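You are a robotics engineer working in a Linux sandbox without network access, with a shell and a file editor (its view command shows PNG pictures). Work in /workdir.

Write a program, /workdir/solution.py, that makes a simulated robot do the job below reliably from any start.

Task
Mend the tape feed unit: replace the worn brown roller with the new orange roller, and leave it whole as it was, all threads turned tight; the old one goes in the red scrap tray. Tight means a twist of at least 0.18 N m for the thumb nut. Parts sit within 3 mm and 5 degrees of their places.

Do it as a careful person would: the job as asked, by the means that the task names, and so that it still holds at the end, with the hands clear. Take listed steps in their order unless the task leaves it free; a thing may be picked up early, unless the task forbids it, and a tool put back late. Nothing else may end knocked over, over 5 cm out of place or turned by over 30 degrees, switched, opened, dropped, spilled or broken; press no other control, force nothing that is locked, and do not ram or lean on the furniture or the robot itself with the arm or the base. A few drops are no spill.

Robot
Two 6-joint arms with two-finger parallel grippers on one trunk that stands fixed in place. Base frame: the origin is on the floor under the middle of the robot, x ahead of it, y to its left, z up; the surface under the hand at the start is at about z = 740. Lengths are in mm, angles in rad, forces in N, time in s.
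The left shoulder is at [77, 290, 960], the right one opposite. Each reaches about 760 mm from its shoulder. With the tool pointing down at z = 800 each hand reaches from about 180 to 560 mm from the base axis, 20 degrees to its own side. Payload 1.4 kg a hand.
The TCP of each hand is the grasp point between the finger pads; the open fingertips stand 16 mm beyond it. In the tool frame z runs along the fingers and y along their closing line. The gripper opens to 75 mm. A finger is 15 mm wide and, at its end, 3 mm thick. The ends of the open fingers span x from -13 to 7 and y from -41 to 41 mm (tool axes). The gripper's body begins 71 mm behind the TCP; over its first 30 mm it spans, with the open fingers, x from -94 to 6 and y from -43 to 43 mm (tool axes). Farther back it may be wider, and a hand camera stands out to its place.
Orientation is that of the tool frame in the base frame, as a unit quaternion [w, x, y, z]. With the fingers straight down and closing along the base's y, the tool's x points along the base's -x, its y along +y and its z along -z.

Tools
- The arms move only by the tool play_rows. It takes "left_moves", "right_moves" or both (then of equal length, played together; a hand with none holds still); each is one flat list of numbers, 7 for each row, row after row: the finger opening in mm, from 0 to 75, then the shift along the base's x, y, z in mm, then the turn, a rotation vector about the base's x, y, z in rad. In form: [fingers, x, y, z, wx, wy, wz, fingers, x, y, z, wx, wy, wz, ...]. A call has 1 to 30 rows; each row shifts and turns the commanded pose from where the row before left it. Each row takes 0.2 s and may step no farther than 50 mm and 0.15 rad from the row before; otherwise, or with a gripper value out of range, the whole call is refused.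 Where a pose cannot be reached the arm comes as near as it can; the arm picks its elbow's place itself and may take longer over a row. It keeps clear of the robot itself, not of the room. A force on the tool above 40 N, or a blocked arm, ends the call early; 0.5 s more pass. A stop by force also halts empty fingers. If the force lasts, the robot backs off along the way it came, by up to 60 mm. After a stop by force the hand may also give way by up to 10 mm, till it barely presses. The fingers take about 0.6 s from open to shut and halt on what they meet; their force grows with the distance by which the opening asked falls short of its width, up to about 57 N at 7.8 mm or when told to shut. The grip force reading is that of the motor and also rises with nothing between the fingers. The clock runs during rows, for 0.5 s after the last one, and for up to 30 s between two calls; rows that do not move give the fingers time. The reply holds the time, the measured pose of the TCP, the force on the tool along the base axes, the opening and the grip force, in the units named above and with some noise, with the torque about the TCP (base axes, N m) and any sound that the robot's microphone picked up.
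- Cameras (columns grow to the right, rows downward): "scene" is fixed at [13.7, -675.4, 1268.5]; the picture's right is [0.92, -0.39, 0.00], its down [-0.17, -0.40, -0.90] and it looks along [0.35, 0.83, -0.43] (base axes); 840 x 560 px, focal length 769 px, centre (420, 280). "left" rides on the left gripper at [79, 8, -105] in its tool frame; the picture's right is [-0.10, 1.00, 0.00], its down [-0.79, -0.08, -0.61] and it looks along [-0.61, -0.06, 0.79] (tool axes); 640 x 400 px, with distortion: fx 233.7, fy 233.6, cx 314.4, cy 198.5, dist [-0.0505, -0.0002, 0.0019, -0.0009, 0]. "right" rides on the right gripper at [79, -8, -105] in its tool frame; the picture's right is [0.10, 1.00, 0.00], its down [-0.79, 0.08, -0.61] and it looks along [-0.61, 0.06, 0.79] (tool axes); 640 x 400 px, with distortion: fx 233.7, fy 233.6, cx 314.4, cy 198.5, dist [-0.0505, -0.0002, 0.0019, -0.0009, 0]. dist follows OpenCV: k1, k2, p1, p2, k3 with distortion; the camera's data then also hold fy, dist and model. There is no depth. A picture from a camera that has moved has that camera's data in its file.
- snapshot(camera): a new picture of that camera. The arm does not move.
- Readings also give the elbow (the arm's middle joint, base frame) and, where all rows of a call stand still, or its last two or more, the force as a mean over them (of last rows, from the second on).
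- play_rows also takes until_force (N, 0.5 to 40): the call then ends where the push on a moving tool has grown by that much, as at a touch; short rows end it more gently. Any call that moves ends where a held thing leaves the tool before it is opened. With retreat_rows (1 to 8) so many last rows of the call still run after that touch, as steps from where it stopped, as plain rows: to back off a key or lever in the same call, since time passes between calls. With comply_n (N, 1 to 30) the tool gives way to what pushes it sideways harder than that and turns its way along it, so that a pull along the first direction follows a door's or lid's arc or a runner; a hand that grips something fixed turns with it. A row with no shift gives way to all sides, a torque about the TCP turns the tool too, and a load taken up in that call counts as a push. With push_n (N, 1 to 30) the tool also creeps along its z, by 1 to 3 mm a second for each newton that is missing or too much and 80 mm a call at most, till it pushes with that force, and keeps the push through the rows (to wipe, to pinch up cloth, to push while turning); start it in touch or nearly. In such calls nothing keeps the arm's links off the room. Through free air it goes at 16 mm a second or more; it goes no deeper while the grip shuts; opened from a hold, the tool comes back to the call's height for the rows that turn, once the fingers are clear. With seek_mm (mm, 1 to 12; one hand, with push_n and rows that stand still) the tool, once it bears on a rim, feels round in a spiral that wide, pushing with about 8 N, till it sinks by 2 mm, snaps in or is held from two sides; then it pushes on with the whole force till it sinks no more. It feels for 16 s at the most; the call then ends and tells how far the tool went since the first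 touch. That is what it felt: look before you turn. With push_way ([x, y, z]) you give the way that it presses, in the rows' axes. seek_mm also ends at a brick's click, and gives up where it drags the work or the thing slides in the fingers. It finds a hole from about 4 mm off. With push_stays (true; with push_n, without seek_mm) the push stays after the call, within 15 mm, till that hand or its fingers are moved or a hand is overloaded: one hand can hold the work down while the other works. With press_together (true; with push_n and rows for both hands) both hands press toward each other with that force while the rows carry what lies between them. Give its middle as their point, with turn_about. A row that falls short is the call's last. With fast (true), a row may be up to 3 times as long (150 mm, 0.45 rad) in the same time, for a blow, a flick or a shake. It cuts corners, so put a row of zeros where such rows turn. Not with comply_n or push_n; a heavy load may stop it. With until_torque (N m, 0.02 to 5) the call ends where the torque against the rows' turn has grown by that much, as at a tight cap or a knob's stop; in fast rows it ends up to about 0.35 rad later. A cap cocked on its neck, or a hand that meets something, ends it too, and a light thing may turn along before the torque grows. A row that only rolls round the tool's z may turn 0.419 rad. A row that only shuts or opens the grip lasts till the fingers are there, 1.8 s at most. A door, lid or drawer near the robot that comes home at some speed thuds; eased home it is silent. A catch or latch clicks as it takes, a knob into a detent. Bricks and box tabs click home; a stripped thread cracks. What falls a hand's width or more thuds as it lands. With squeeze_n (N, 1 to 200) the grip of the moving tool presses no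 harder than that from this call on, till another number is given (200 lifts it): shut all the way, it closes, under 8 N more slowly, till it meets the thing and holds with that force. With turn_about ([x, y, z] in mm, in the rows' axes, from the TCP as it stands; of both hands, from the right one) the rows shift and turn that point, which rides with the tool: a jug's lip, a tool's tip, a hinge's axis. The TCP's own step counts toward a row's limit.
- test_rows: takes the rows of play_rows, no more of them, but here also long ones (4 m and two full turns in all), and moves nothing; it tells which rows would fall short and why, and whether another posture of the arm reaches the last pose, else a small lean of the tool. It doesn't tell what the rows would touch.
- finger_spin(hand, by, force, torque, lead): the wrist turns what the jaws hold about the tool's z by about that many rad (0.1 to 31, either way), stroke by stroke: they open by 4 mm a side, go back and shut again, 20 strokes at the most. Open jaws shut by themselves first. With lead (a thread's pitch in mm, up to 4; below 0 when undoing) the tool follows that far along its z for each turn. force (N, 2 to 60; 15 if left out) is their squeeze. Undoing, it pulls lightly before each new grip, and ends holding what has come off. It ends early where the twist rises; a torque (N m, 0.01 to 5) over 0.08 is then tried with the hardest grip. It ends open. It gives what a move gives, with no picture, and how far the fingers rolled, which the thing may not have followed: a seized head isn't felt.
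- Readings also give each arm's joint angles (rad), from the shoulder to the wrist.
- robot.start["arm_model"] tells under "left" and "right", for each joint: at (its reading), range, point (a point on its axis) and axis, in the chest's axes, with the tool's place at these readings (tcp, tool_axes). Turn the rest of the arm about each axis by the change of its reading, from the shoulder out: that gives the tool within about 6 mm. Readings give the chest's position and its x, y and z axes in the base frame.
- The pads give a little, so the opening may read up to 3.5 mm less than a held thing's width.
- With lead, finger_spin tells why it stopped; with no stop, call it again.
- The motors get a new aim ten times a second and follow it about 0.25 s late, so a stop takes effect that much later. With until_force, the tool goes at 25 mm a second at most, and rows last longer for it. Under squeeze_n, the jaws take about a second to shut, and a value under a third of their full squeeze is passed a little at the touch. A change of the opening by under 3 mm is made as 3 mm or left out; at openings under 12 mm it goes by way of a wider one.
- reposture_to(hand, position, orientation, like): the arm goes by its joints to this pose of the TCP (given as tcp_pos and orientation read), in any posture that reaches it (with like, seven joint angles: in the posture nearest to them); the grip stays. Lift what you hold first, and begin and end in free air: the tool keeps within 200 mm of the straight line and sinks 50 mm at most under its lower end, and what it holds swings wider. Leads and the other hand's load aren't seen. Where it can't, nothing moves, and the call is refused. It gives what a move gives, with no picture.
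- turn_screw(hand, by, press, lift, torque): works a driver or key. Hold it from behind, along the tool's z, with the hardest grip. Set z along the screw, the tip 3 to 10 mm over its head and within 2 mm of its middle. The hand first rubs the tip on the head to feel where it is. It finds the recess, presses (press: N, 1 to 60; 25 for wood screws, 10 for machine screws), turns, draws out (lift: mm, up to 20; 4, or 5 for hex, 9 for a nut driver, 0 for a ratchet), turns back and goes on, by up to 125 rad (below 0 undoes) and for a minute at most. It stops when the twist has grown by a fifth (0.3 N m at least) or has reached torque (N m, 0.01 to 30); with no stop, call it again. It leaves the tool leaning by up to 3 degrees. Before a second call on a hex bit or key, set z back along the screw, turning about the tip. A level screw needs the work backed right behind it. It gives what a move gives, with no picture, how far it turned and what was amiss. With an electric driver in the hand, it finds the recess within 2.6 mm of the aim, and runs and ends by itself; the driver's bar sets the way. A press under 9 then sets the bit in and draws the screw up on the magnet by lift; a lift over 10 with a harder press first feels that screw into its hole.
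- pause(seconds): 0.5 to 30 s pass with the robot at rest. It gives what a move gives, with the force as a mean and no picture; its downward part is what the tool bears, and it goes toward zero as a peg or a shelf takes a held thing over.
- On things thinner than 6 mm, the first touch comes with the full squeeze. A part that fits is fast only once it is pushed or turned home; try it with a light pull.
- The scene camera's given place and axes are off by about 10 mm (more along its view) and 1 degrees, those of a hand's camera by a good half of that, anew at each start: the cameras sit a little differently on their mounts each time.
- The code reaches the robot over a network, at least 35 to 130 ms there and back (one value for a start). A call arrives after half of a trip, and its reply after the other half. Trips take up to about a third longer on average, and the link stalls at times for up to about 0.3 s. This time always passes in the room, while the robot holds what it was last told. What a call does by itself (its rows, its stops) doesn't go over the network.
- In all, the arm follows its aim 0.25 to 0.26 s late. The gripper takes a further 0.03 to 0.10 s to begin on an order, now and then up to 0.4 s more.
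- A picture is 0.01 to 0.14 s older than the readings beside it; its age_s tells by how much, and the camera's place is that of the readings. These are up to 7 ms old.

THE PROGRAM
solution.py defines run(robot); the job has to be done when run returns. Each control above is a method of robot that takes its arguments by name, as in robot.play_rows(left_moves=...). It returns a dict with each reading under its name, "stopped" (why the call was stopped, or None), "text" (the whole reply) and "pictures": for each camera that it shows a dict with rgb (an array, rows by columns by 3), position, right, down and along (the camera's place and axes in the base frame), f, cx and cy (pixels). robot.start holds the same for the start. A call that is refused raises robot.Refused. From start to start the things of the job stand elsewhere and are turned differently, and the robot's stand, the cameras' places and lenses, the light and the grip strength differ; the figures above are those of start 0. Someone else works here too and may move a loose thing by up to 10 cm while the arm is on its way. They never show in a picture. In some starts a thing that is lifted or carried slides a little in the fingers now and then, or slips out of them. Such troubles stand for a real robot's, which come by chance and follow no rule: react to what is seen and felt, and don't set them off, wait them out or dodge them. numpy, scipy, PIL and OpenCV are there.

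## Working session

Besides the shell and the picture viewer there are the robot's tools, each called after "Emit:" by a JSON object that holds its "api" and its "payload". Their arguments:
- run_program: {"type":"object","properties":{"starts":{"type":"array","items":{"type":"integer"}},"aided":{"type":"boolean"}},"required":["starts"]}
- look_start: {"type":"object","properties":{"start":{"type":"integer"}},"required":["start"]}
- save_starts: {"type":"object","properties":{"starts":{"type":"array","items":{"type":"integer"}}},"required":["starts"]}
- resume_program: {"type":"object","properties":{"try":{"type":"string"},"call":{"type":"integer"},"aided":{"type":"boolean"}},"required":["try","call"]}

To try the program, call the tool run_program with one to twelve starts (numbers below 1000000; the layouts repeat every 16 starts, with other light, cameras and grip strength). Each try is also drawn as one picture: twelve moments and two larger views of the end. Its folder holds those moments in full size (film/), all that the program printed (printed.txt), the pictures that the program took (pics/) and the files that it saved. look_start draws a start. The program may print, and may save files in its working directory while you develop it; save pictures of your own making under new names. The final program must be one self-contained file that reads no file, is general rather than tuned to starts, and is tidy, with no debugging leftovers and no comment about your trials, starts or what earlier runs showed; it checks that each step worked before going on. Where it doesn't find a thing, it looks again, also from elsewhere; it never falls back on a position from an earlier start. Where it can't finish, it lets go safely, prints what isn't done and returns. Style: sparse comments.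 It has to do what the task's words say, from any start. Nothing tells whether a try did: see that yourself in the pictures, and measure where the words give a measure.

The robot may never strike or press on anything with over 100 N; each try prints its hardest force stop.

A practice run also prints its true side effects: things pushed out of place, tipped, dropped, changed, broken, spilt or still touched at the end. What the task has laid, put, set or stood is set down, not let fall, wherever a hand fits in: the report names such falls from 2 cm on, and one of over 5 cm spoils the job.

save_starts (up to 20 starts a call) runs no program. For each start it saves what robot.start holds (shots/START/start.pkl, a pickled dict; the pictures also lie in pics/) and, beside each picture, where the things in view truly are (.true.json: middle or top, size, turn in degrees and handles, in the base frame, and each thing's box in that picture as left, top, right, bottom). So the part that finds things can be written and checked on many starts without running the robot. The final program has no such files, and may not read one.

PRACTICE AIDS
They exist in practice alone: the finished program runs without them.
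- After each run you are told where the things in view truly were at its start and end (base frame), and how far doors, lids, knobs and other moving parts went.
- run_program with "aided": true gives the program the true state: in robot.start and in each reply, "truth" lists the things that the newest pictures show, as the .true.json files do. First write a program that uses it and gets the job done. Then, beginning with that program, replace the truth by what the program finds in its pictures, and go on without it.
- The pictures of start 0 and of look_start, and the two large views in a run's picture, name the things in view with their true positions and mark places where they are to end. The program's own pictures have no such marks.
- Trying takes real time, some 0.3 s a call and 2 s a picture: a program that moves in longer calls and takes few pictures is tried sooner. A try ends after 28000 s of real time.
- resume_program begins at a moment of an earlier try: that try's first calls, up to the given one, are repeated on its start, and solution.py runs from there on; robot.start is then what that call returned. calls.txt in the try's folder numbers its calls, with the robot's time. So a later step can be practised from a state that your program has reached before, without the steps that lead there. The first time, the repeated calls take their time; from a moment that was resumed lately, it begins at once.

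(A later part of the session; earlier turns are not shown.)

```bash
cd /workdir && sed -n 420,860p solution.py
```

```text
    def hide_hand(self, tool, opening):
        finger = np.vstack([(7, 31, -72), (7, 31, -57), (6.5, 27, -53), FINGER, (-85, 0, -60), (-40, 0, -72)])
        for side in (1, -1):
            self.cover(self.hidden, apply(tool, (finger + [0, opening / 2, 0]) * [1, side, 1]), hull=False)
        half = max(opening / 2 + 31, 47)
        self.cover(self.hidden, apply(tool, grid([7], [-half, half], [-57, -110])))

    @staticmethod
    def pixel(image, u):
        i = np.clip(np.round(u).astype(int), 0, [image.shape[1] - 1, image.shape[0] - 1])
        return image[i[..., 1], i[..., 0]]

    def shown(self, u, mask):
        return (u > 4).all(-1) & (u < np.array(mask.shape[::-1]) - 5).all(-1) & (self.pixel(mask, u) == 0)

    def normals(self, T, X, D):
        u = self.project(apply(T, X))
        t = self.project(apply(T, X + 0.2 * D)) - u
        t /= np.linalg.norm(t, axis=1)[:, None] + 1e-9
        return u, np.c_[-t[:, 1], t[:, 0]]

    def edges(self, layer, u, n, reach):
        """The steepest fall of the layer along each normal."""
        d = np.arange(-reach - 2, reach + 2.01, 0.25)
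        P, t = u[:, None] + d[:, None] * n[:, None], np.c_[n[:, 1], -n[:, 0]][:, None]
        profile = sum(cv2.remap(self.layers[layer], (P + k * t).astype(np.float32), None, cv2.INTER_LINEAR,
                                borderMode=cv2.BORDER_REPLICATE) for k in (-1, 0, 1)) / 3
        fall, d = -4 * gaussian_filter1d(profile, 2.5, axis=1, order=1)[:, 7:-7], d[7:-7]
        peak = (fall[:, 1:-1] >= fall[:, :-2]) & (fall[:, 1:-1] > fall[:, 2:])
        merit = np.where(peak, (fall * np.exp(-0.5 * (d / reach) ** 2))[:, 1:-1], -1)
        i = merit.argmax(1) + 1
        a, b, c = (fall[np.arange(len(u)), i + k] for k in (-1, 0, 1))
        offset = d[i] + 0.125 * np.clip((a - c) / np.minimum(a - 2 * b + c, -1e-6), -1, 1) + BLOOM.get(layer, 0)
        return u + offset[:, None] * n, (merit.max(1) > 0) & (b > 5)

    def best_shift(self, outline, T, shifts, mask):
        score = np.zeros(len(shifts))
        for layer, X, D in outline(inv(T)[:3, 3]):
            slope = np.stack(np.gradient(cv2.GaussianBlur(self.layers[layer], (0, 0), 2))[::-1], -1)
            u = self.project(apply(T, X) + shifts[:, None])
            fall = -(self.pixel(slope, u) * self.normals(T, X, D)[1]).sum(-1)
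            score += (np.clip(fall, -4, 8) * self.shown(u, mask)).sum(1)
        return shifts[score.argmax()]

    def fit(self, outline, A, B, spread, shifts=None, reaches=(5, 3, 2, 2), mask=None, swell=0.2, within=0.8):
        """Fits A @ step @ B to the picture. Spread is the expected size of the step; shifts are tried first."""
        mask = self.hidden if mask is None else mask
        spread, x = np.r_[spread, swell], np.zeros(7)
        if shifts is not None:
            x[:3] = self.best_shift(outline, A @ B, shifts @ A[:3, :3].T, mask) @ A[:3, :3] / spread[:3]

        def place(x):
            return A @ pose(x[:3] * spread[:3], turn(x[3:6] * spread[3:6])) @ B

        def miss(x):
            return ((self.project(apply(place(x), X)) - edge) * normal).sum(1) + first * x[6] * swell

        for reach in reaches:
            T, found, shown = place(x), [], []
            for k, (layer, X, D) in enumerate(piece for piece in outline(inv(T)[:3, 3]) if len(piece[1])):
                u, normal = self.normals(T, X, D)
                edge, ok = self.edges(layer, u, normal, reach)
                shown.append(self.shown(u, mask))
                ok &= shown[-1]
                found.append((X[ok], edge[ok], normal[ok], np.full(ok.sum(), k == 0)))
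            X, edge, normal, first = (np.concatenate(column) for column in zip(*found))
            if len(X) < 12:
                return Fit(T)
            for _ in range(4):
                r = miss(x)
                J = np.array([(miss(x + 1e-3 * d) - r) * 1e3 for d in np.eye(7)]).T
                w = min(6, 16 / reach) / (1 + (5 * r / reach) ** 2)
                x = x - np.linalg.solve(J.T @ (w[:, None] * J) + np.eye(7), J.T @ (w * r) + x)
        hit, all_shown = abs(miss(x)) < within, np.concatenate(shown)
        return Fit(place(x), hit.sum() / all_shown.sum(), hit[first].sum() / max(shown[0].sum(), 1), all_shown.mean(),
                   x[:6] @ x[:6] + min(x[6] ** 2, 4))

    def from_above(self, z, mask):
        """The picture laid onto the cells at height z: pixels, and which of them show."""
        u = self.project(apply(inv(self.place), np.dstack([CELLS, np.full(CELLS.shape[:2], z)])))
        return u, self.shown(u, mask)

    def dark_spots(self):
        """For each pixel, how much darker it is than all of a ring round it."""
        depths = []
        for r in (4, 6, 9, 13):
            image = cv2.GaussianBlur(self.layers['pale'], (0, 0), r / 4)
            ring = cv2.circle(np.zeros((2 * r + 1, 2 * r + 1), np.uint8), (r, r), r, 1)
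            depths.append(cv2.erode(image, ring) - image)
        return cv2.GaussianBlur(np.maximum(np.max(depths, 0), 0), (0, 0), 1) * (self.hidden == 0)

    def rows_of_holes(self, near, count=4):
        """Poses of the bridge's top for which three dark spots in a line, or better four, would be its holes."""
        depth, p = self.dark_spots(), self.picture
        rows, columns = np.nonzero((depth == cv2.dilate(depth, np.ones((7, 7)))) & (depth > 8))
        u = np.c_[columns, rows][np.argsort(-depth[rows, columns])[:40]].astype(float)
        if len(u) < 3:
            return []
        lens = np.array([[p['f'], 0, p['cx']], [0, p.get('fy', p['f']), p['cy']], [0, 0, 1]])
        rays = np.c_[cv2.undistortPoints(u[:, None], lens, np.array(p.get('dist', np.zeros(5))))[:, 0], np.ones(len(u))]
        trios = np.array(list(permutations(range(len(u)), 3)))
        a, b, c = rays[trios].swapaxes(0, 1)
        normal = np.cross(a, c)
        outer = a * (np.cross(b, c) * normal).sum(1, keepdims=True) / (2 * AXLE)
        inner = c * (np.cross(a, b) * normal).sum(1, keepdims=True) / (STUD - AXLE)
        span = np.linalg.norm(inner - outer, axis=1, keepdims=True) + 1e-12
        along = (inner - outer) / span
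        middle = inner * (STUD + AXLE) / span - AXLE * along
        score = self.pixel(depth, u)[trios].min(1)
        score += self.pixel(cv2.dilate(depth, np.ones((7, 7))), self.project(middle + STUD * along))
        middle, along = apply(self.place, middle), along @ self.place[:3, :3].T
        fair = (abs((b * normal).sum(1)) * p['f'] < 2.5 * np.linalg.norm(normal, axis=1)) & (abs(along[:, 2]) < 0.6)
        fair &= (outer[:, 2] > 0) & (inner[:, 2] > 0) & (abs(middle[:, 2] - PLATE - 15) < 65)
        fair &= np.linalg.norm(middle[:, :2] - near[:2, 3], axis=1) < 240  # the leaflet shows a bridge too
        return [pose(middle[i], turn(np.arctan2(-along[i, 0], along[i, 1]) * UP) @ turn([np.arcsin(along[i, 2]), 0, 0]))
                for i in np.flatnonzero(fair)[np.argsort(-score[fair])[:count]]]

    def green(self, u):
        r, g, b = np.moveaxis(self.pixel(cv2.GaussianBlur(self.rgb, (0, 0), 1.5), u), -1, 0)
        return (g - r > 0.12 * g + 3) & (g > b)

    def tint(self, T, X):
        """Redness and yellowness at those of the points that show."""
        u = self.project(apply(T, X))
        u = u[self.shown(u, self.hidden)]
        if len(u) < len(X) / 3:
            return np.full(2, np.nan)
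        r, g, b = np.median(self.pixel(self.rgb, u), 0)
        return np.array([r - g, g - b]) / np.clip(r, 30, 190)

    def blobs(self, thing, z, mask, on_green, count=6):
        """Poses at height z where a patch of the thing's size stands out in the thing's colour."""
        u, shown = self.from_above(z, mask)
        shown = shown.astype(np.float32)
        image, green = self.pixel(self.layers[thing.layer], u) * shown, self.green(u) * shown
        yaws = [0.0] if thing.round else np.radians(np.arange(-90, 90, 7.5))
        scores = []
        for yaw in yaws:
            core, rim = thing.stamp(yaw, 0), thing.stamp(yaw, 14) - thing.stamp(yaw, 3)
            in_core, core_shown = (cv2.filter2D(a, -1, core / core.sum()) for a in (image, shown))
            in_rim, rim_green, rim_shown = (cv2.filter2D(a, -1, rim / rim.sum()) for a in (image, green, shown))
            fair = (core_shown > 0.45) & (rim_shown > 0.3) & (rim_green >= on_green * rim_shown)
            scores.append(fair * (in_core / (core_shown + 0.05) - in_rim / (rim_shown + 0.05)))
        score, best = np.max(scores, 0), np.argmax(scores, 0)
        for _ in range(count):
            i = np.unravel_index(score.argmax(), score.shape)
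            if score[i] < 15:
                return
            yield upright((*CELLS[i], z), yaws[best[i]])
            score[np.linalg.norm(CELLS - CELLS[i], axis=2) < 0.8 * thing.width] = 0


# The robot

class Arm:
    """Kinematics, to tell beforehand which poses can be reached."""

    def __init__(self, start, name):
        model, chest = start['arm_model'][name], np.array(start['chest position'])
        self.live = np.ptp(model['range'], axis=1) > 0
        self.at, self.range, self.axis = (np.array(model[key])[self.live] for key in ('at', 'range', 'axis'))
        self.point = np.array(model['point'])[self.live] + chest
        self.tool = pose(model['tcp'] + chest, Rotation.from_matrix(np.transpose(model['tool_axes'])).as_matrix())

    def forward(self, q):
        R, t, axes, points = np.tile(np.eye(3), (len(q), 1, 1)), np.zeros((len(q), 3)), [], []
        for i, (axis, point) in enumerate(zip(self.axis, self.point)):
            axes.append(R @ axis)
            points.append(R @ point + t)
            R = R @ turn(np.outer(q[:, i] - self.at[i], axis))
            t = points[-1] - R @ point
        return R @ self.tool[:3, 3] + t, R @ self.tool[:3, :3], np.stack(axes, 1), np.stack(points, 1)

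    def solve(self, T):
        """The joint angles for each pose, and how far they stay from their limits; below 0 it is out of reach."""
        d, d0 = T[:, :2, 3] - self.point[0, :2], self.point[3, :2] - self.point[0, :2]
        q = np.tile([0, 0.5, 1.8, 0.9, 1.57, 0], (len(T), 1))
        q[:, 0] = self.at[0] + self.axis[0, 2] * (np.arctan2(d[:, 1], d[:, 0]) - np.arctan2(d0[1], d0[0]))
        _, R, axes, _ = self.forward(q)
        q[:, 5] = (rotvec(T[:, :3, :3] @ R.swapaxes(1, 2)) * axes[:, 5]).sum(1)
        for _ in range(9):
            p, R, axes, points = self.forward(q)
            error = np.c_[(T[:, :3, 3] - p) / 300, rotvec(T[:, :3, :3] @ R.swapaxes(1, 2))]
            J = np.concatenate([np.cross(axes, p[:, None] - points) / 300, axes], 2)
            step = np.linalg.solve(J @ J.swapaxes(1, 2) + 1e-4 * np.eye(6), J @ error[..., None])
            q = q + np.clip(step[..., 0], -0.5, 0.5)
        margin = np.minimum(q - self.range[:, 0], self.range[:, 1] - q).min(1)
        return q, np.where(np.linalg.norm(error, axis=1) < 2e-3, margin, -1)


def camera_pose(picture):
    axes = np.array([picture['right'], picture['down'], picture['along']]).T
    return pose(picture['position'], Rotation.from_matrix(axes).as_matrix())


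def hand_points(opening):
    """Points on the fingers, the body and the camera, in the tool's frame."""
    edge = np.vstack([line(a, b, 5, 0)[0] for a, b in zip(FINGER[:-1], FINGER[1:])])
    outer = np.c_[edge[:, 0], np.interp(edge[:, 2], FINGER[:4, 2], FINGER[:4, 1]), edge[:, 2]]
    finger = np.vstack([edge, outer, grid([6, -25, -55], [31], [-55, -72])]) + [0, opening / 2, 0]
    body = grid([-94, -75, -55], [-43, -20, 0, 20, 43], [-50, -100])
    camera, wrist = grid([40, 70, 100], [-28, 0, 28], [-85, -120]), grid([-80, -10], [-35, 35], [-140, -180])
    return np.vstack([finger, finger * [1, -1, 1], body, camera, wrist])


class Hand:
    """All poses given and taken are true ones; shift and tilt lead from the arm's readings to those."""

    def __init__(self, robot, name):
        self.robot, self.name, self.side = robot, name, 1 if name == 'left' else -1
        self.arm = Arm(robot.start, name)
        self.shift, self.tilt = np.zeros(3), np.eye(3)
        self.note(robot.start)
        self.aim, self.opening = self.reading, float(np.clip(self.width, 0, 75))
        self.mount = inv(camera_pose(robot.start['pictures'][name])) @ self.reading
        self.tool, self.gains, self.short, self.barred = None, None, False, []
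        self.part, self.grasp, self.holding = None, None, False
        self.rest_pose = hand_pose(np.array([300, 380 * self.side, 970]), 0, 0)

    def note(self, reply):
        w, x, y, z = reply[self.name + '_orientation']
        self.reading = pose(reply[self.name + '_tcp_pos'], Rotation.from_quat([x, y, z, w]).as_matrix())
        self.width = reply[self.name + '_grip_width']
        self.joints = np.array(reply[self.name + '_joint angles'])[self.arm.live]
        self.push, self.torque = reply[self.name + '_wrist_force'][2], reply[self.name + '_wrist_torque'][2]

    def to_true(self, T):
        R = self.tilt @ T[:3, :3]
        return pose(apply(T, WRIST) + self.shift - R @ WRIST, R)

    def to_reading(self, T):
        R = self.tilt.T @ T[:3, :3]
        return pose(apply(T, WRIST) - self.shift - R @ WRIST, R)

    def pose(self):
        return self.to_true(self.reading)

    def correct(self, T):
        self.shift, self.tilt = apply(T, WRIST) - apply(self.reading, WRIST), T[:3, :3] @ self.reading[:3, :3].T

    def margin(self, poses, opening=46):
        """How far each pose keeps from the joints' limits and from the body, where 100 mm count as 1 rad."""
        T = np.array([self.to_reading(P) for P in poses])
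        X = hand_points(opening) @ T[:, :3, :3].swapaxes(1, 2) + T[:, None, :3, 3]
        return np.min([self.arm.solve(T)[1], *(box_gap(X, box).min(1) / 100 for box in BODY)], 0)

    def unwound(self, yaw):
        middle = -self.side * np.pi / 4
        return middle + wrap(yaw - middle)

    def calibrate(self, view):
        """Finds the tool in the camera's frame from the open fingers, and the colour cast from their grey."""
        across = np.arange(-14, 14.1, 1.5)
        fit = view.fit(fingers_outline(self.width), np.eye(4), self.mount, [4, 4, 9, 0.007, 0.007, 0.007],
                       grid(across, across, np.arange(-24, 31, 3)), swell=0.3)
        if fit.match > 0.85:
            view.hide_hand(fit.pose, self.width)
            cast = view.rgb[cv2.erode(view.hidden, np.ones((15, 15))) > 0].mean(0) / FINGER_GREY
            self.tool, self.gains = fit.pose, cast[1] / cast
        return self.tool is not None

    def picture(self):
        picture = self.robot.snapshot(camera=self.name)['pictures'][self.name]
        self.reading = camera_pose(picture) @ self.mount
        return picture

    def play(self, steps, **options):
        """Plays (opening, pose) rows, where a pose of None stands still. Tells whether the call was stopped."""
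        for first in range(0, len(steps), 30):
            rows, aim = [], self.aim
            for opening, T in steps[first:first + 30]:
                T = aim if T is None else self.to_reading(T)
                rows += [opening, *(T[:3, 3] - aim[:3, 3]), *rotvec(T[:3, :3] @ aim[:3, :3].T)]
                aim = T
            try:
                reply = self.robot.play_rows(**{self.name + '_moves': [round(float(v), 5) for v in rows]}, **options)
            except self.robot.Refused as refusal:
                raise Setback(f'a move was refused ({refusal})') from None
            self.note(reply)
            self.short = any('out of reach' in key for key in reply)
            self.aim, self.opening = self.reading if reply['stopped'] or self.short else aim, opening
            if self.holding and (self.width < self.span() - 7 or 'left the tool' in (reply['stopped'] or '')):
                self.holding, self.part.pose, self.part.lost = False, self.load_pose(), True
                raise Setback(f'the {self.part.name} slipped out of the fingers')
            if reply['stopped'] or self.short:
                return bool(reply['stopped'])
        return False

    def way(self, goals, step, turn_step=0.135):
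        A, poses = self.to_true(self.aim), []
        for B in goals:
            spin = (self.unwound(yaw_of(B)) - self.unwound(yaw_of(A))) * UP
            d, w = B[:3, 3] - A[:3, 3], rotvec(turn(-spin) @ B[:3, :3] @ A[:3, :3].T)
            n = int(np.ceil(max(np.linalg.norm(d) / step, (abs(spin[2]) + np.linalg.norm(w)) / turn_step, 1e-9)))
            poses += [pose(A[:3, 3] + d * t, turn(spin * t) @ turn(w * t) @ A[:3, :3]) for t in np.arange(1, n + 1) / n]
            A = B
        return poses

    def move(self, *goals, step=35, opening=None):
        """A move through free air. The aim is drawn toward the reading, so that errors after stops die away."""
        opening = self.opening if opening is None else opening
        if self.play([(opening, T) for T in self.way(goals, step)]):
            raise Setback(f'the {self.name} hand met something')
        miss = np.linalg.norm(self.pose()[:3, 3] - goals[-1][:3, 3])
        if miss > 25 or self.short and (miss > 6 or angle(self.pose(), goals[-1]) > 0.1):
            self.barred.append(goals[-1])
            raise Setback(f'the {self.name} hand fell short')
        lag = self.reading[:3, 3] - self.aim[:3, 3], rotvec(self.reading[:3, :3] @ self.aim[:3, :3].T)
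        self.aim = pose(self.aim[:3, 3] + 0.3 * lag[0], turn(0.3 * lag[1]) @ self.aim[:3, :3])

    def route(self, goal):
        """Straight to the goal where the arm can follow that line, else by its joints or wide of the body."""
        end = self.arm.solve(self.to_reading(goal)[None])[0][0]
        points, turns, _, _ = self.arm.forward(np.linspace(self.joints, end, 9)[1:-1])
        by_joints = [aloft(self.to_true(pose(p, R))) for p, R in zip(points, turns)]
        routes = [[*via, goal] for via in ([], by_joints, [outward(self.pose()), outward(goal)])]
        return max(routes, key=lambda goals: min(self.margin(self.way(goals, 35)).min(), 0.03))

    def travel(self, goal, opening=None):
        here = self.pose()
        if apart(here, goal) < 15 and abs(wrap(yaw_of(goal) - yaw_of(here))) < 0.3:
            return self.move(goal, opening=opening)
        if aloft(here)[2, 3] > here[2, 3] + 5:
            self.move(aloft(here))
        self.move(*self.route(aloft(goal)), goal, opening=opening)

    def sink(self, depth, step=3.0, give=3.5):
        """Goes down step by step till the hand bears on something, by its lag and its push. Tells whether it does."""
        start, push, aim = self.pose()[2, 3], self.push, self.to_true(self.aim)
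        for d in np.arange(step, depth + step, step):
            stopped = self.play([(self.opening, raised(aim, -d))])
            sunk = start - self.pose()[2, 3]
            if stopped or d - sunk + (self.push - push) / 4 > give:
                self.play([(self.opening, raised(aim, -sunk - 1))])
                return True
        return False

    def pull(self, height, force):
        """Goes up, and tells how far the hand has followed."""
        start, aim = self.pose()[2, 3], self.to_true(self.aim)
        goal = raised(aim, start + height - aim[2, 3])
        self.play([(self.opening, T) for T in self.way([goal], 2.5)], until_force=force)
        return self.pose()[2, 3] - start

    def comes_free(self):
        return self.pull(13, 22) > 5.5

    def rest(self):
        if apart(self.pose(), self.rest_pose) > 40:
            self.travel(self.rest_pose)

    def prepare(self, part):
        self.part, self.grasp = part, part.grasp

    def span(self):
        return self.part.span(self.grasp)

    def barely_holds(self):
        return apply(inv(self.grasp), PAD)[2] > self.part.height + 2.5

    def load_pose(self):
        return self.pose() @ self.grasp

    def pose_for(self, T, yaw):
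        return tool_pose(self.part, self.grasp, T, yaw)

    def shut(self, before=(), squeeze=None):
        squeeze = self.part.squeeze if squeeze is None else squeeze
        stopped = self.play([*before, (0, None)], squeeze_n=squeeze, fast=bool(before))
        self.part.missed = self.width < 5
        if stopped or abs(self.width - self.span()) > 4:
            self.release()
            self.part.lost, self.part.mounted = True, False
            raise Setback(f'the fingers missed the {self.part.name}')

    def release(self):
        if self.holding:
            self.holding, self.part.pose = False, self.load_pose()
        self.play([(self.part.opening, None)])

    def arc(self, T, start, end, rise=0.0):
        """Rows that turn the hand about the part at T."""
        n = int(np.ceil(abs(end - start) / 0.42))
        return [self.pose_for(raised(T, rise * t), start + (end - start) * t) for t in np.arange(1, n + 1) / n]


# The job

class Job:
    def __init__(self, robot):
        self.hands = [Hand(robot, 'left'), Hand(robot, 'right')]
        self.table, self.room = np.zeros(CELLS.shape[:2], bool), None
        self.unit, self.tray, self.bridge = Unit('tape feed unit'), Tray('scrap tray'), Bridge('bridge')
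        self.new = Roller('orange roller', [(0.31, 0.15), (1.2, 0.7)])
        self.worn = Roller('worn roller', [(0.08, 0.08), (0.36, 0.4)])
        self.nuts = [Nut('thumb nut'), Nut('thumb nut')]
        self.parts = [self.new, self.worn, self.bridge, *self.nuts]
        self.setbacks, self.dice = 0, np.random.default_rng(0)

    def other(self, hand):
        return self.hands[hand is self.hands[0]]

    def nearest_hand(self, thing):
        return min(self.hands, key=lambda hand: apart(hand.pose(), thing.pose))

    # Seeing

    def look(self, hand):
        """Takes a picture, and sets the hand's pose and the place of its load right by it."""
        picture = hand.picture()
        if hand.tool is None and not hand.calibrate(View(picture)):
            return None
        view = View(picture, hand.gains)
        view.hide_hand(hand.tool, hand.width)
        if hand.holding:
            self.check_load(hand, view)
            view.cover(view.hidden, apply(hand.tool @ hand.grasp, hand.part.corners()))
        if self.unit.pose is not None and apart(hand.pose(), self.unit.pose) < 175:
            view.sighted = self.sight(hand, view)
        view.place = hand.pose() @ inv(hand.tool)
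        return view

    def sight(self, hand, view):
        A, B, across = hand.tool, inv(hand.pose()) @ self.unit.pose, np.arange(-24, 24.1, 2)
        fit = view.fit(self.unit.outline, A, B, [4, 4, 4, 0.015, 0.015, 0.015], reaches=(8, 5, 3, 2, 2), swell=0.3)
        if fit.match < 0.88 and hand.pose()[2, 3] > PLATE + 30:
            again = view.fit(self.unit.outline, A, B, [10, 10, 10, 0.06, 0.06, 0.06],
                             grid(across, across, [-10, 0, 10]), (10, 10, 8, 5, 3, 2, 2), swell=0.3)
            fit = again if again.match > max(fit.match, 0.8) else fit
        if fit.match < (0.62 if fit.main > 0.88 else 0.72) or fit.seen < 0.35:
            return False
        hand.correct(self.unit.pose @ inv(fit.pose) @ hand.tool)
        return True

    def check_load(self, hand, view):
        A, B = hand.tool @ pose(hand.grasp[:3, 3]), pose(R=hand.grasp[:3, :3])
        spread = [4, 0.5, 4, 0.01, 0.05, 0.01]
        fit = view.fit(hand.part.outline, A, B, spread)
        if fit.match < 0.85:
            again = view.fit(hand.part.outline, A, B, spread, grid(np.arange(-15, 15.1), [0], [-6, -3, 0, 3, 6, 9]))
```

View /workdir/runs/063_start331/film.png

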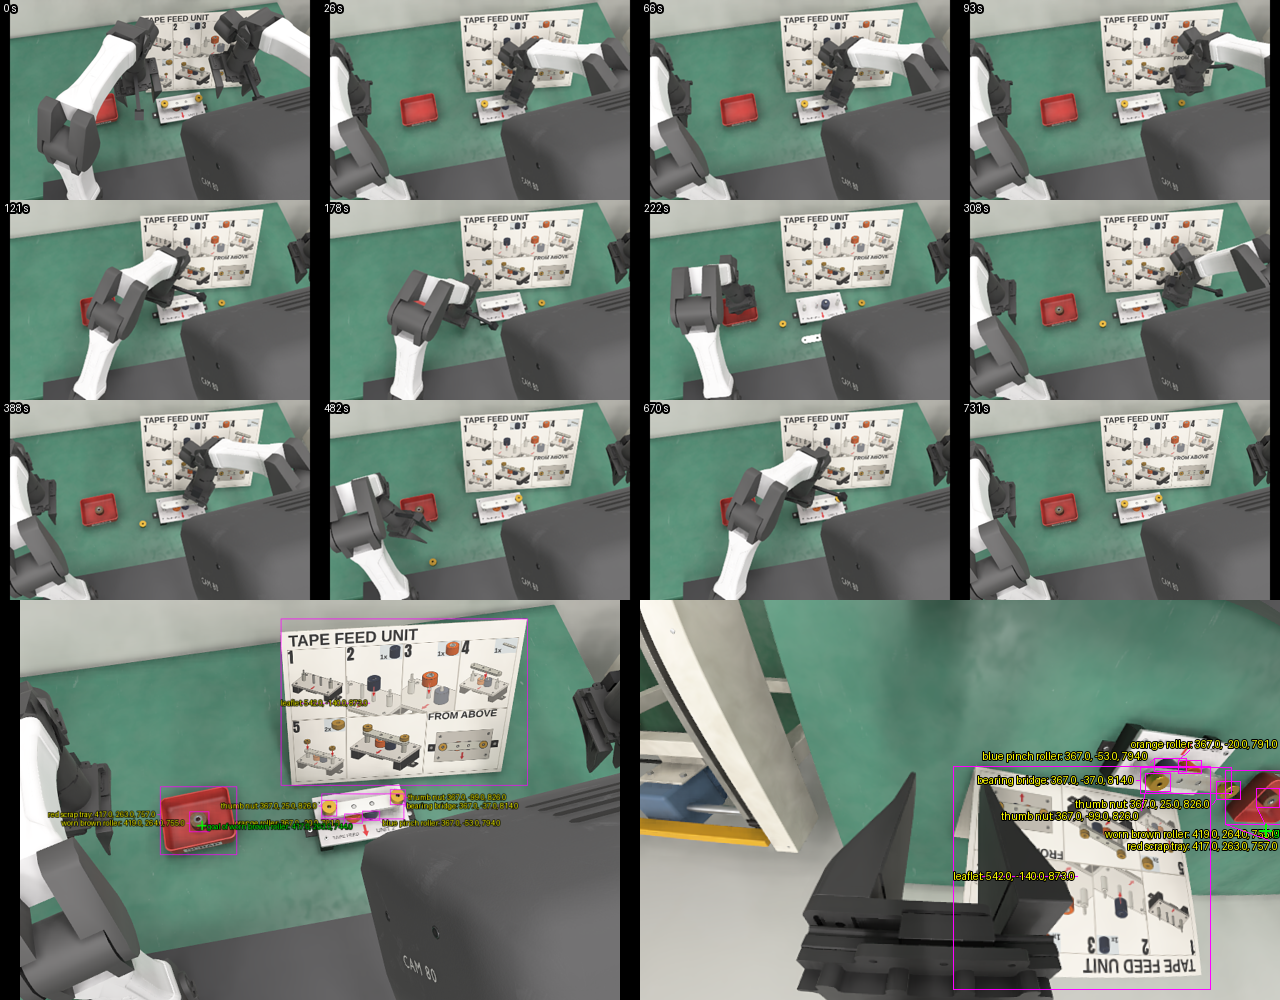

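```bash
cd /workdir && sed -n 860,1250p solution.py
```

```text
            again = view.fit(hand.part.outline, A, B, spread, grid(np.arange(-15, 15.1), [0], [-6, -3, 0, 3, 6, 9]))
            fit = max(fit, again, key=lambda f: f.match)
        view.load_seen = fit.match > 0.72 and fit.seen > 0.3
        if view.load_seen:
            hand.grasp = inv(hand.tool) @ fit.pose

    def look_at_unit(self, hand):
        view = self.look(hand)
        if not view.sighted:
            raise Setback('the unit does not show clearly')
        return view

    def spot_unit(self, hand, view):
        near, arrow = np.arange(-9, 9.1, 1.5), line((-26, 0, 0), (-41, 0, 0), 7)[0]
        half_turn = upright((0, 0, 0), np.pi)
        for guess in view.blobs(self.unit, PLATE, view.hidden, 0.25, 3):
            T, spread = inv(view.place) @ guess, [15, 15, 20, 0.06, 0.06, 0.08]
            T = view.fit(self.unit.outline, T, np.eye(4), spread, grid(near, near, [0]), (8, 8, 5, 3)).pose
            for side in (T, T @ half_turn):
                if not view.tint(side, arrow)[0] > 0.25:
                    continue
                fit = view.fit(self.unit.outline, side, np.eye(4), spread)
                if fit.match > 0.85 and fit.seen > 0.5:
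                    if self.unit.pose is None:
                        self.lay_out(hand.reading, inv(fit.pose) @ hand.tool)
                    hand.correct(self.unit.pose @ inv(fit.pose) @ hand.tool)
                    view.place = hand.pose() @ inv(hand.tool)
                    return True
        return False

    def lay_out(self, reading, tool_on_unit):
        yaw = wrap(yaw_of(reading) - yaw_of(tool_on_unit))
        yaw = yaw if abs(yaw) > 0.12 else 0.0  # a smaller turn is within the error of the readings
        x, y, _ = apply(reading, WRIST) - turn(yaw * UP) @ apply(tool_on_unit, WRIST)
        self.unit.pose = upright((x, y, PLATE), yaw)
        self.seat(self.bridge, 0, BRIDGE_SEAT, STUD_TOP)
        self.seat(self.worn, AXLE, 0, AXLE_TOP)
        for nut, y in zip(self.nuts, (-STUD, STUD)):
            self.seat(nut, y, NUT_SEAT, STUD_TOP)

    def seat(self, part, y, z, entry):
        part.pose = part.seat = self.unit.pose @ pose((0, y, z))
        part.entry, part.mounted = entry - z, True

    def unit_boxes(self):
        """The body, the lugs and what stands on the plate."""
        spans = [((-50, -85, -40), (50, 85, 0)), ((-12, -107, -40), (12, 107, -33)), ((-5, -21, 0), (5, 21, AXLE_TOP))]
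        for r, top in ((7, BRIDGE_SEAT), (3, STUD_TOP)):
            spans += [((-r, y - r, 0), (r, y + r, top)) for y in (-STUD, STUD)]
        y = -(inv(self.unit.pose) @ self.worn.seat)[1, 3]
        spans.append(((-15, y - 15, 0), (15, y + 15, 29)))
        return [(self.unit.pose, *span) for span in spans] + [part.box() for part in self.parts if part.mounted]

    def masked(self, view, boxes):
        mask = view.hidden.copy()
        for T, low, high in boxes:
            view.cover(mask, apply(inv(view.place) @ T, grid(*zip(low, high))))
        return mask

    def levels(self, thing):
        """The heights at which the thing may lie, each with the boxes that may hide it there and with its support."""
        boxes, above = self.unit_boxes(), [part.box() for part in (self.bridge, *self.nuts) if part.mounted]
        levels = {TABLE: (boxes, None), PLATE: (above, boxes[0])}
        if self.bridge.mounted and thing in self.nuts:
            levels[PLATE + NUT_SEAT] = above[1:], above[0]
        return levels

    def footings(self, view, thing):
        """Where patches of the thing's colour are, other than its twin."""
        z, eye = 0.6 * thing.height, view.place[:3, 3]
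        twins = [apply(part.pose, part.middle) - eye for part in self.parts
                 if type(part) is type(thing) and part is not thing and part.pose is not None and not part.lost]
        for floor, (boxes, support) in self.levels(thing).items():
            if support is None or thing.lost and view.sighted:
                for T in view.blobs(thing, floor + z, self.masked(view, boxes), 0 if support else 0.3):
                    ray = (T[:3, 3] - eye) / np.linalg.norm(T[:3, 3] - eye)
                    least = 18 if view.sighted else 0.09 * np.linalg.norm(T[:3, 3] - eye)
                    if (all(np.linalg.norm(np.cross(ray, twin)) > least for twin in twins)
                            and (support is None or box_gap(T[:3, 3] - (z + 2) * UP, support) < 3)):
                        yield raised(T, -z)

    def fits_at(self, view, thing, footing):
        """Fits of the thing at the footing, each the best of the ways in which it may rest: merit, share seen, pose."""
        X, eye = apply(raised(footing, 3), thing.hull), view.place[:3, 3]
        boxes = [box for box in self.obstacles([thing])[1:] if not thing.round or between(box, eye, X).any()]
        near = np.arange(-9, 9.1, 1.5) * (1 if thing.round else 1.6)
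        spread = [10, 10, 2 if view.sighted else 8, 0.02, 0.02, 0.3]
        for hiding, outline in product([boxes, []] if boxes else [[]], thing.loose_outlines()):
            A, mask, fits = inv(view.place) @ footing, self.masked(view, hiding), []
            for B in thing.ways_to_rest():
                fit = view.fit(outline, A, B, spread, grid(near, near, [0]), mask=mask, swell=0.35, within=1)
                fits.append((fit.merit + 0.04 * (not fits), fit, B))
                if not 0.1 < fits[0][0] < 0.99:
                    break
            merit, fit, B = max(fits, key=lambda entry: entry[0])
            if not thing.has_tint(view, fit.pose):
                return
            yield merit, fit.seen, level(view.place @ fit.pose @ inv(B)) @ B

    def spot_bridge(self, view):
        """It may lie or hang anyhow, and white on white, so it is found by its holes."""
        bridge, fits = self.bridge, []
        top = pose(bridge.height * UP)
        for guess in [bridge.pose @ top, *view.rows_of_holes(bridge.pose)]:
            for roll in (0, 0.4, -0.4):
                fits.append(view.fit(bridge.outline, inv(view.place) @ guess @ pose(R=turn([0, roll, 0])), inv(top),
                                     [6, 6, 6, 0.08, 0.2, 0.05], swell=0.35, within=1))
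        fit = max(fits, key=lambda f: f.merit * (f.seen > 0.45))
        holes = view.fit(bridge.holes, fit.pose, np.eye(4), [0.3] * 3 + [0.002] * 3, reaches=(2,), swell=0.35, within=1)
        if fit.match < 0.6 or fit.seen < 0.45 or holes.match < 0.75 or holes.seen < 0.45:
            return False
        T = view.place @ fit.pose
        ends = apply(inv(bridge.seat) @ T, [(0, -STUD, 0), (0, STUD, 0)])
        bridge.pose, bridge.lost = level(T) if T[2, 2] > 0.995 else T, False
        if abs(abs(ends[:, :2]) - [0, STUD]).max() < 2.5 and abs(ends[:, 2] - 4).max() < 8:
            bridge.pose, bridge.mounted = raised(bridge.seat, ends[:, 2].mean()), True
        return True

    def spot_bridge_on_edge(self, view):
        bridge, rail = self.bridge, BridgeOnEdge('bridge')
        across = grid(np.arange(-4, 4.1), [0], [0])
        for T in view.blobs(rail, TABLE + rail.height, self.masked(view, self.unit_boxes()), 0.6, 2):
            fit = view.fit(rail.outline, inv(view.place) @ raised(T, -rail.height), np.eye(4),
                           [5, 0.1, 2, 0.01, 0.01, 0.1], across, swell=0.5, within=1)
            if fit.match > 0.85 and fit.seen > 0.7 and apart(T, bridge.pose) < 240:
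                bridge.pose, bridge.lost = level(view.place @ fit.pose) @ bridge.resting(turn([0, np.pi / 2, 0])), False
                return True
        return False

    def spot(self, view, thing):
        """Looks for the thing where it was, then elsewhere, the nearest first."""
        if thing is self.bridge:
            return (self.spot_bridge(view) or self.spot_bridge_on_edge(view)
                    or thing.lost and self.spot_at_home(view, thing))
        if thing.lost and self.spot_at_home(view, thing):
            return True
        if thing.pose is not None and not thing.lost:
            x, y, z = thing.footing()
            z = min(self.levels(thing), key=lambda floor: abs(floor - z))
            footing = upright((x, y, z), 0 if thing.round else yaw_of(thing.pose))
            for merit, seen, T in self.fits_at(view, thing, footing):
                same = abs(T[2, 2] - thing.pose[2, 2]) < 0.1 and apart(T, thing.pose) < 8
                if merit > (0.7 if same and seen > 0.5 else 0.8) and seen > (0.22 if same else 0.5):
                    thing.pose = T
                    return True
        found = []
        for footing in sorted(self.footings(view, thing), key=lambda T: thing.pose is None or apart(T, thing.pose)):
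            for merit, seen, T in self.fits_at(view, thing, footing):
                if merit > 0.8 and seen > 0.6 or merit > 0.93 and seen > 0.5:
                    found.append((merit + 0.3 * seen, T))
                    break
            if found and found[-1][0] > 1.15:
                break
        if found:
            thing.pose, thing.lost = max(found, key=lambda entry: entry[0])[1], False
        return bool(found)

    def spot_at_home(self, view, part):
        """Tells whether a lost part has landed on its pin, or in the tray if it is the worn roller."""
        lift = None if part.seat is None or not view.sighted else self.lift_on_pin(view, part)
        if lift is not None:
            part.pose, part.lost, part.mounted = raised(part.seat, lift), False, True
        elif part is self.worn and self.worn_in_tray(view):
            part.pose, part.lost = raised(self.tray.pose, 4), False
        return not part.lost

    def lift_on_pin(self, view, part):
        """How far the part sits above its seat, or None if it isn't on its pin."""
        fit = view.fit(part.outline, inv(view.place) @ part.seat, np.eye(4), [0.7, 0.7, 8, 0.01, 0.01, 0.01],
                       grid([0], [0], np.arange(-2, part.entry + 1, 0.5)))
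        if fit.match > (0.6 if part.round else 0.5) and fit.seen > 0.35 and part.has_tint(view, fit.pose):
            return (inv(part.seat) @ view.place @ fit.pose)[2, 3]
        return None

    def viewpoints(self, hand, around=None):
        poses = []
        if around is not None:
            x = min(around[0, 3], self.unit.pose[0, 3] + 20)
            for dx, dy, yaw in [(0, 0, 0), (30, 0, 1.7), (30, 0, -1.7), (-60, 130, 0), (-60, -130, 0),
                                (60, 0, 1.7), (60, 0, -1.7)]:
                poses.append(hand_pose(np.array([max(x + dx, 240), around[1, 3] + dy, TABLE + 180]), yaw))
        for x, y, yaw in [(310, 130, 0), (300, 380, 0), (240, 200, 0), (400, 150, -1.2), (420, 380, 0), (330, 0, -0.8)]:
            poses.append(hand_pose(np.array([x, y * hand.side, 970]), yaw * hand.side, 0 if x < 320 else LEAN))
        if self.tray.pose is not None:
            poses.append(hand_pose(self.tray.pose[:3, 3] + 140 * UP, -np.pi / 2))
        return [T for T, margin in zip(poses, hand.margin(poses)) if margin > 0.05]

    def find(self, hand, thing, view=None):
        """Finds the thing, looking from more places if need be."""
        if self.spot(self.look(hand) if view is None else view, thing):
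            return
        thing.lost = thing.pose is not None and thing in self.parts
        for seeker in [hand] if hand.holding else [hand, self.other(hand)]:
            self.other(seeker).rest()
            for T in self.viewpoints(seeker, thing.pose):
                seeker.travel(T)
                if self.spot(self.look(seeker), thing):
                    return
        raise Impasse(f'the {thing.name} is nowhere to be seen')

    def look_closer(self, hand, part):
        if not part.mounted and apart(hand.pose(), part.pose) > 60:
            self.other(hand).rest()
            hand.travel(self.viewpoints(hand, part.pose)[0])
            self.spot(self.look(hand), part)

    def map_table(self, view):
        u, shown = view.from_above(TABLE, view.hidden)
        self.table |= shown & view.green(u) & (np.linalg.norm(CELLS - view.place[:2, 3], axis=2) < 450)
        points = np.dstack([CELLS, np.full(self.table.shape, TABLE + 1)])
        disc = cv2.getStructuringElement(cv2.MORPH_ELLIPSE, (21, 21))
        known = self.table | (box_gap(points, self.unit_boxes()[0]) < 25)
        if self.tray.pose is not None:
            known |= box_gap(points, self.tray.box()) < 25
        known = cv2.morphologyEx(known.astype(np.uint8), cv2.MORPH_CLOSE, disc)
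        self.room = CELL * (distance_transform_edt(known) - distance_transform_edt(1 - known))

    def survey(self):
        for hand in self.hands[::-1]:
            for T in self.viewpoints(hand):
                hand.travel(T, 75)
                view = self.look(hand)
                if view and self.spot_unit(hand, view):
                    break
            else:
                raise Setback(f'the {hand.name} camera does not find the unit')
            self.take_stock(view)
            hand.travel(hand.rest_pose, 0)
            self.take_stock(self.look(hand))
        for thing in (self.tray, self.new):
            if thing.pose is None:
                self.find(self.hands[0], thing)

    def take_stock(self, view):
        for thing in (self.tray, self.new):
            if thing.pose is None:
                self.spot(view, thing)
        self.map_table(view)

    # Planning

    def loose_parts(self):
        return [part for part in self.parts if part.pose is not None and not part.mounted and not part.lost]

    def obstacles(self, but=()):
        things = [t for t in (self.tray, *self.loose_parts()) if t.pose is not None and t not in but]
        return [BODY[0], *self.unit_boxes(), *(thing.box() for thing in things)]

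    def hidden_share(self, hand, part, poses):
        """How much of the part the camera would not see, with the tool just over each pose."""
        eyes = np.array([(raised(P, CLOSE) @ inv(hand.mount))[:3, 3] for P in poses])
        points = apply(poses[0], PAD) + grid([-7, 7], [-7, 7], [0])
        return np.mean([np.any([between(box, X, eyes) for box in self.obstacles([part])], 0) for X in points], 0)

    def rate(self, hand, part, poses, but=(), seated=False, shut=False):
        """The merit of each pose of the tool at the part. After setbacks, chance has a say, so that tries differ."""
        opening = 0 if shut else part.opening
        margin = np.minimum(hand.margin(poses, opening), hand.margin([aloft(P) for P in poses], opening))
        merit, fair = 40 * np.minimum(margin, 0.35), margin > 0.07
        if hand.holding:
            yaws = hand.unwound(np.array([yaw_of(P) for P in (hand.pose(), *poses)]))
            merit -= (2 if part.round else 30) * abs(yaws[1:] - yaws[0])
        if not seated:
            points = hand_points(opening)
            X = np.array([apply(raised(P, 3), points) for P in poses])
            gap = np.min([box_gap(X, box).min(1) for box in self.obstacles(but if shut else [part, *but])], 0)
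            past_table = np.minimum(cell_value(self.room, X) + 0.5 * (X[..., 2] - TABLE), 0).min(1)
            merit += np.minimum(gap, 25) - 25 + 0.5 * past_table + self.setbacks * self.dice.random(len(poses))
            merit -= 0 if hand.holding else 150 * self.hidden_share(hand, part, poses) ** 2
            fair &= [all(apart(P, T) > 50 or angle(P, T) > 0.35 for T in hand.barred) for P in poses]
            fair &= (gap > (10 if hand.holding else 2)) & (X[..., 2].min(1) > min(TABLE, part.footing()[2]))
        return np.where(fair, merit, -np.inf)

    def best_grip(self, hand, part, T, but=(), grasp=None):
        """The best yaw of the hand for the part at T, after its merit; None if there is none."""
        seated = part.seat is not None and apart(T, part.seat) < 1 and T[2, 3] > PLATE - 5
        free = part.round and not seated
        yaws = hand.unwound(np.arange(24) * np.pi / 12 if free else yaw_of(T) + np.array([-1, 1]) * np.pi / 2)
        poses = [tool_pose(part, part.grasp if grasp is None else grasp, T, yaw) for yaw in yaws]
        merit = self.rate(hand, part, poses, but, seated)
        if not (part.round or seated or hand.holding):  # the bridge is to go back the same way round
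            home = [tool_pose(part, part.grasp, part.seat, yaw) for yaw in yaws]
            merit -= 25 * np.isinf(self.rate(hand, part, home, seated=True))
        return (merit.max(), yaws[merit.argmax()]) if np.isfinite(merit.max()) else None

    def any_grip(self, part):
        """The hand and the grip for a part however it lies, best such that it can be stood up."""
        options = []
        yaws = np.arange(24) * np.pi / 12 if part.round else yaw_of(part.pose) + np.array([-1, 1]) * np.pi / 2
        for hand in self.hands:
            grips = [(*grip, *offset) for grip in grid(hand.unwound(yaws), part.leans) for offset in part.offsets]
            poses = [part.grip_pose(*grip) for grip in grips]
            for P, (_, lean, along, across), merit in zip(poses, grips, self.rate(hand, part, poses)):
                needed = part.upright_lean(inv(P) @ part.pose)
                tilt_left = np.pi if needed is None else abs(needed - np.clip(needed, *part.leans[[0, -1]]))
                merit -= 60 * tilt_left + 10 * abs(lean - LEAN) + 0.25 * abs(along) + 1.2 * abs(across)
                options.append((merit, hand, yaw_of(P), lean, along, across))
        merit, *grip = max(options, key=lambda option: option[0])
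        return grip if np.isfinite(merit) else None

    def free_places(self, hand, taker):
        """Pose and yaw for the load at bare places from which the taker can pick it again, the nearest first."""
        part, here = hand.part, hand.load_pose()
        needed = part.upright_lean(hand.grasp)
        lean = LEAN if needed is None else np.clip(needed, *part.leans[[0, -1]])
        rest = part.resting((hand_pose(UP, np.pi / 2, lean) @ hand.grasp)[:3, :3]) if part.round else np.eye(4)
        hollow = self.unit.pose, (-62, -50, -45), (62, 50, 0)  # no finger could follow a small part under the plate

        def cost(T):
            cramped = max(290 - T[0, 3], 0) + 2 * part.round * max(100 - box_gap(T[:3, 3], hollow), 0)
            return apart(T, here) + 0.5 * apart(T, self.unit.pose) + 2 * cramped

        offsets = grid(np.arange(-270, 30, 15), np.arange(-360, 361, 15), [TABLE - PLATE])
        places = sorted((self.unit.pose @ pose(offset) for offset in offsets), key=cost)
        spine = line((0, -part.length / 2, 0), (0, part.length / 2, 0), 9, part.width / part.length / 2)[0]
        X = np.array([apply(T, spine + 5 * UP) for T in places])
        gaps = [box_gap(X, box) for box in self.obstacles([part])]
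        gaps += [box_gap(X, p.box()) - 15 for p in self.loose_parts() if p is not part]
        gaps = np.min(gaps, (0, 2))
        for least_gap, least_merit in ((45, -5), (25, -25), (15, -np.inf)):
            for T, points, gap in zip(places, X, gaps):
                if gap > least_gap and cell_value(self.room, points).min() > 35:
                    grips = [self.best_grip(hand, part, T @ rest, grasp=hand.grasp), self.best_grip(taker, part, T)]
                    if all(grips) and min(grips)[0] > least_merit:
                        yield T @ rest, grips[0][1]

    def swing(self, hand, nut):
        """The widest run of yaws through which the hand can turn the nut."""
        yaws = -hand.side * np.pi / 4 + np.radians(np.arange(-175, 176, 5))
        poses = [tool_pose(nut, nut.grasp, nut.seat, yaw) for yaw in yaws]
        fair = np.minimum(hand.margin(poses), hand.margin([aloft(T) for T in poses])) > 0.08
        ends = np.flatnonzero(np.diff(np.r_[0, fair, 0])).reshape(-1, 2)
        return max(((yaws[a], yaws[b - 1]) for a, b in ends), key=np.ptp, default=(0, 0))

    def nut_hand(self, nut):
        hand = max(self.hands, key=lambda h: np.ptp(self.swing(h, nut)) - 0.002 * apart(h.rest_pose, nut.seat))
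        if np.ptp(self.swing(hand, nut)) < 1:
            raise Impasse('no hand can turn the thumb nut')
        return hand

    def best_hand(self, part, goal, but=()):
        """The hand that reaches the goal; if both do, one that reaches the part as well."""
        def merit(hand):
            grips = [self.best_grip(hand, part, T, but) for T in (goal, level(part.pose))]
            at_work = 0.01 * apart(hand.pose(), hand.rest_pose)
            return [grip is not None for grip in grips], sum(grip[0] for grip in grips if grip) + at_work

        hand = max(self.hands, key=merit)
        if not merit(hand)[0][0]:
            raise Impasse(f'no hand gets at the place of the {part.name}')
        return hand

    # Picking and placing

    def reach_in(self, hand, T, yaw):
        """Brings the open fingers round a part that sits on the unit."""
        goal = hand.pose_for(T, yaw)
        hand.travel(aloft(goal), hand.part.opening)
        self.look_at_unit(hand)
        hand.move(raised(goal, 20))
        view = self.look_at_unit(hand)
        hand.move(raised(goal, 14), goal, step=8)
        return view

    def grip_for(self, hand, part, T, but=()):
        grip = self.best_grip(hand, part, T, but)
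        if grip is None:
            raise Setback(f'the {hand.name} hand has no room for the {part.name}')
        return grip[1]

    def close_in(self, hand, part, yaw, lean=LEAN, along=0.0, across=0.0):
        """Brings the open fingers round a loose part, unless it lies otherwise than was thought."""
        at, tilt = part.footing(), part.pose[2, 2]

        def as_thought():
            same = np.linalg.norm(part.footing() - at) < 20 and abs(part.pose[2, 2] - tilt) < 0.1 and not part.mounted
            return same and hand.margin([part.grip_pose(yaw, lean, along, across)], part.opening)[0] > 0.02

        hovers = [aloft(part.grip_pose(yaw, a, along)) for a in (max(lean, LEAN), lean)]
        hand.travel(hovers[0] if hand.margin(hovers)[0] > 0.05 else hovers[1], part.opening)
        self.find(hand, part)
        if not as_thought():
            return False
        self.other(hand).rest()
        hand.travel(raised(part.grip_pose(yaw, lean, along, across), CLOSE), part.opening)
        at = part.footing()
        if not self.spot(self.look(hand), part) and not self.setbacks:
            raise Setback(f'the {part.name} does not show from close by')
        if not as_thought():
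            return False
        goal = part.grip_pose(yaw, lean, along, across)
```

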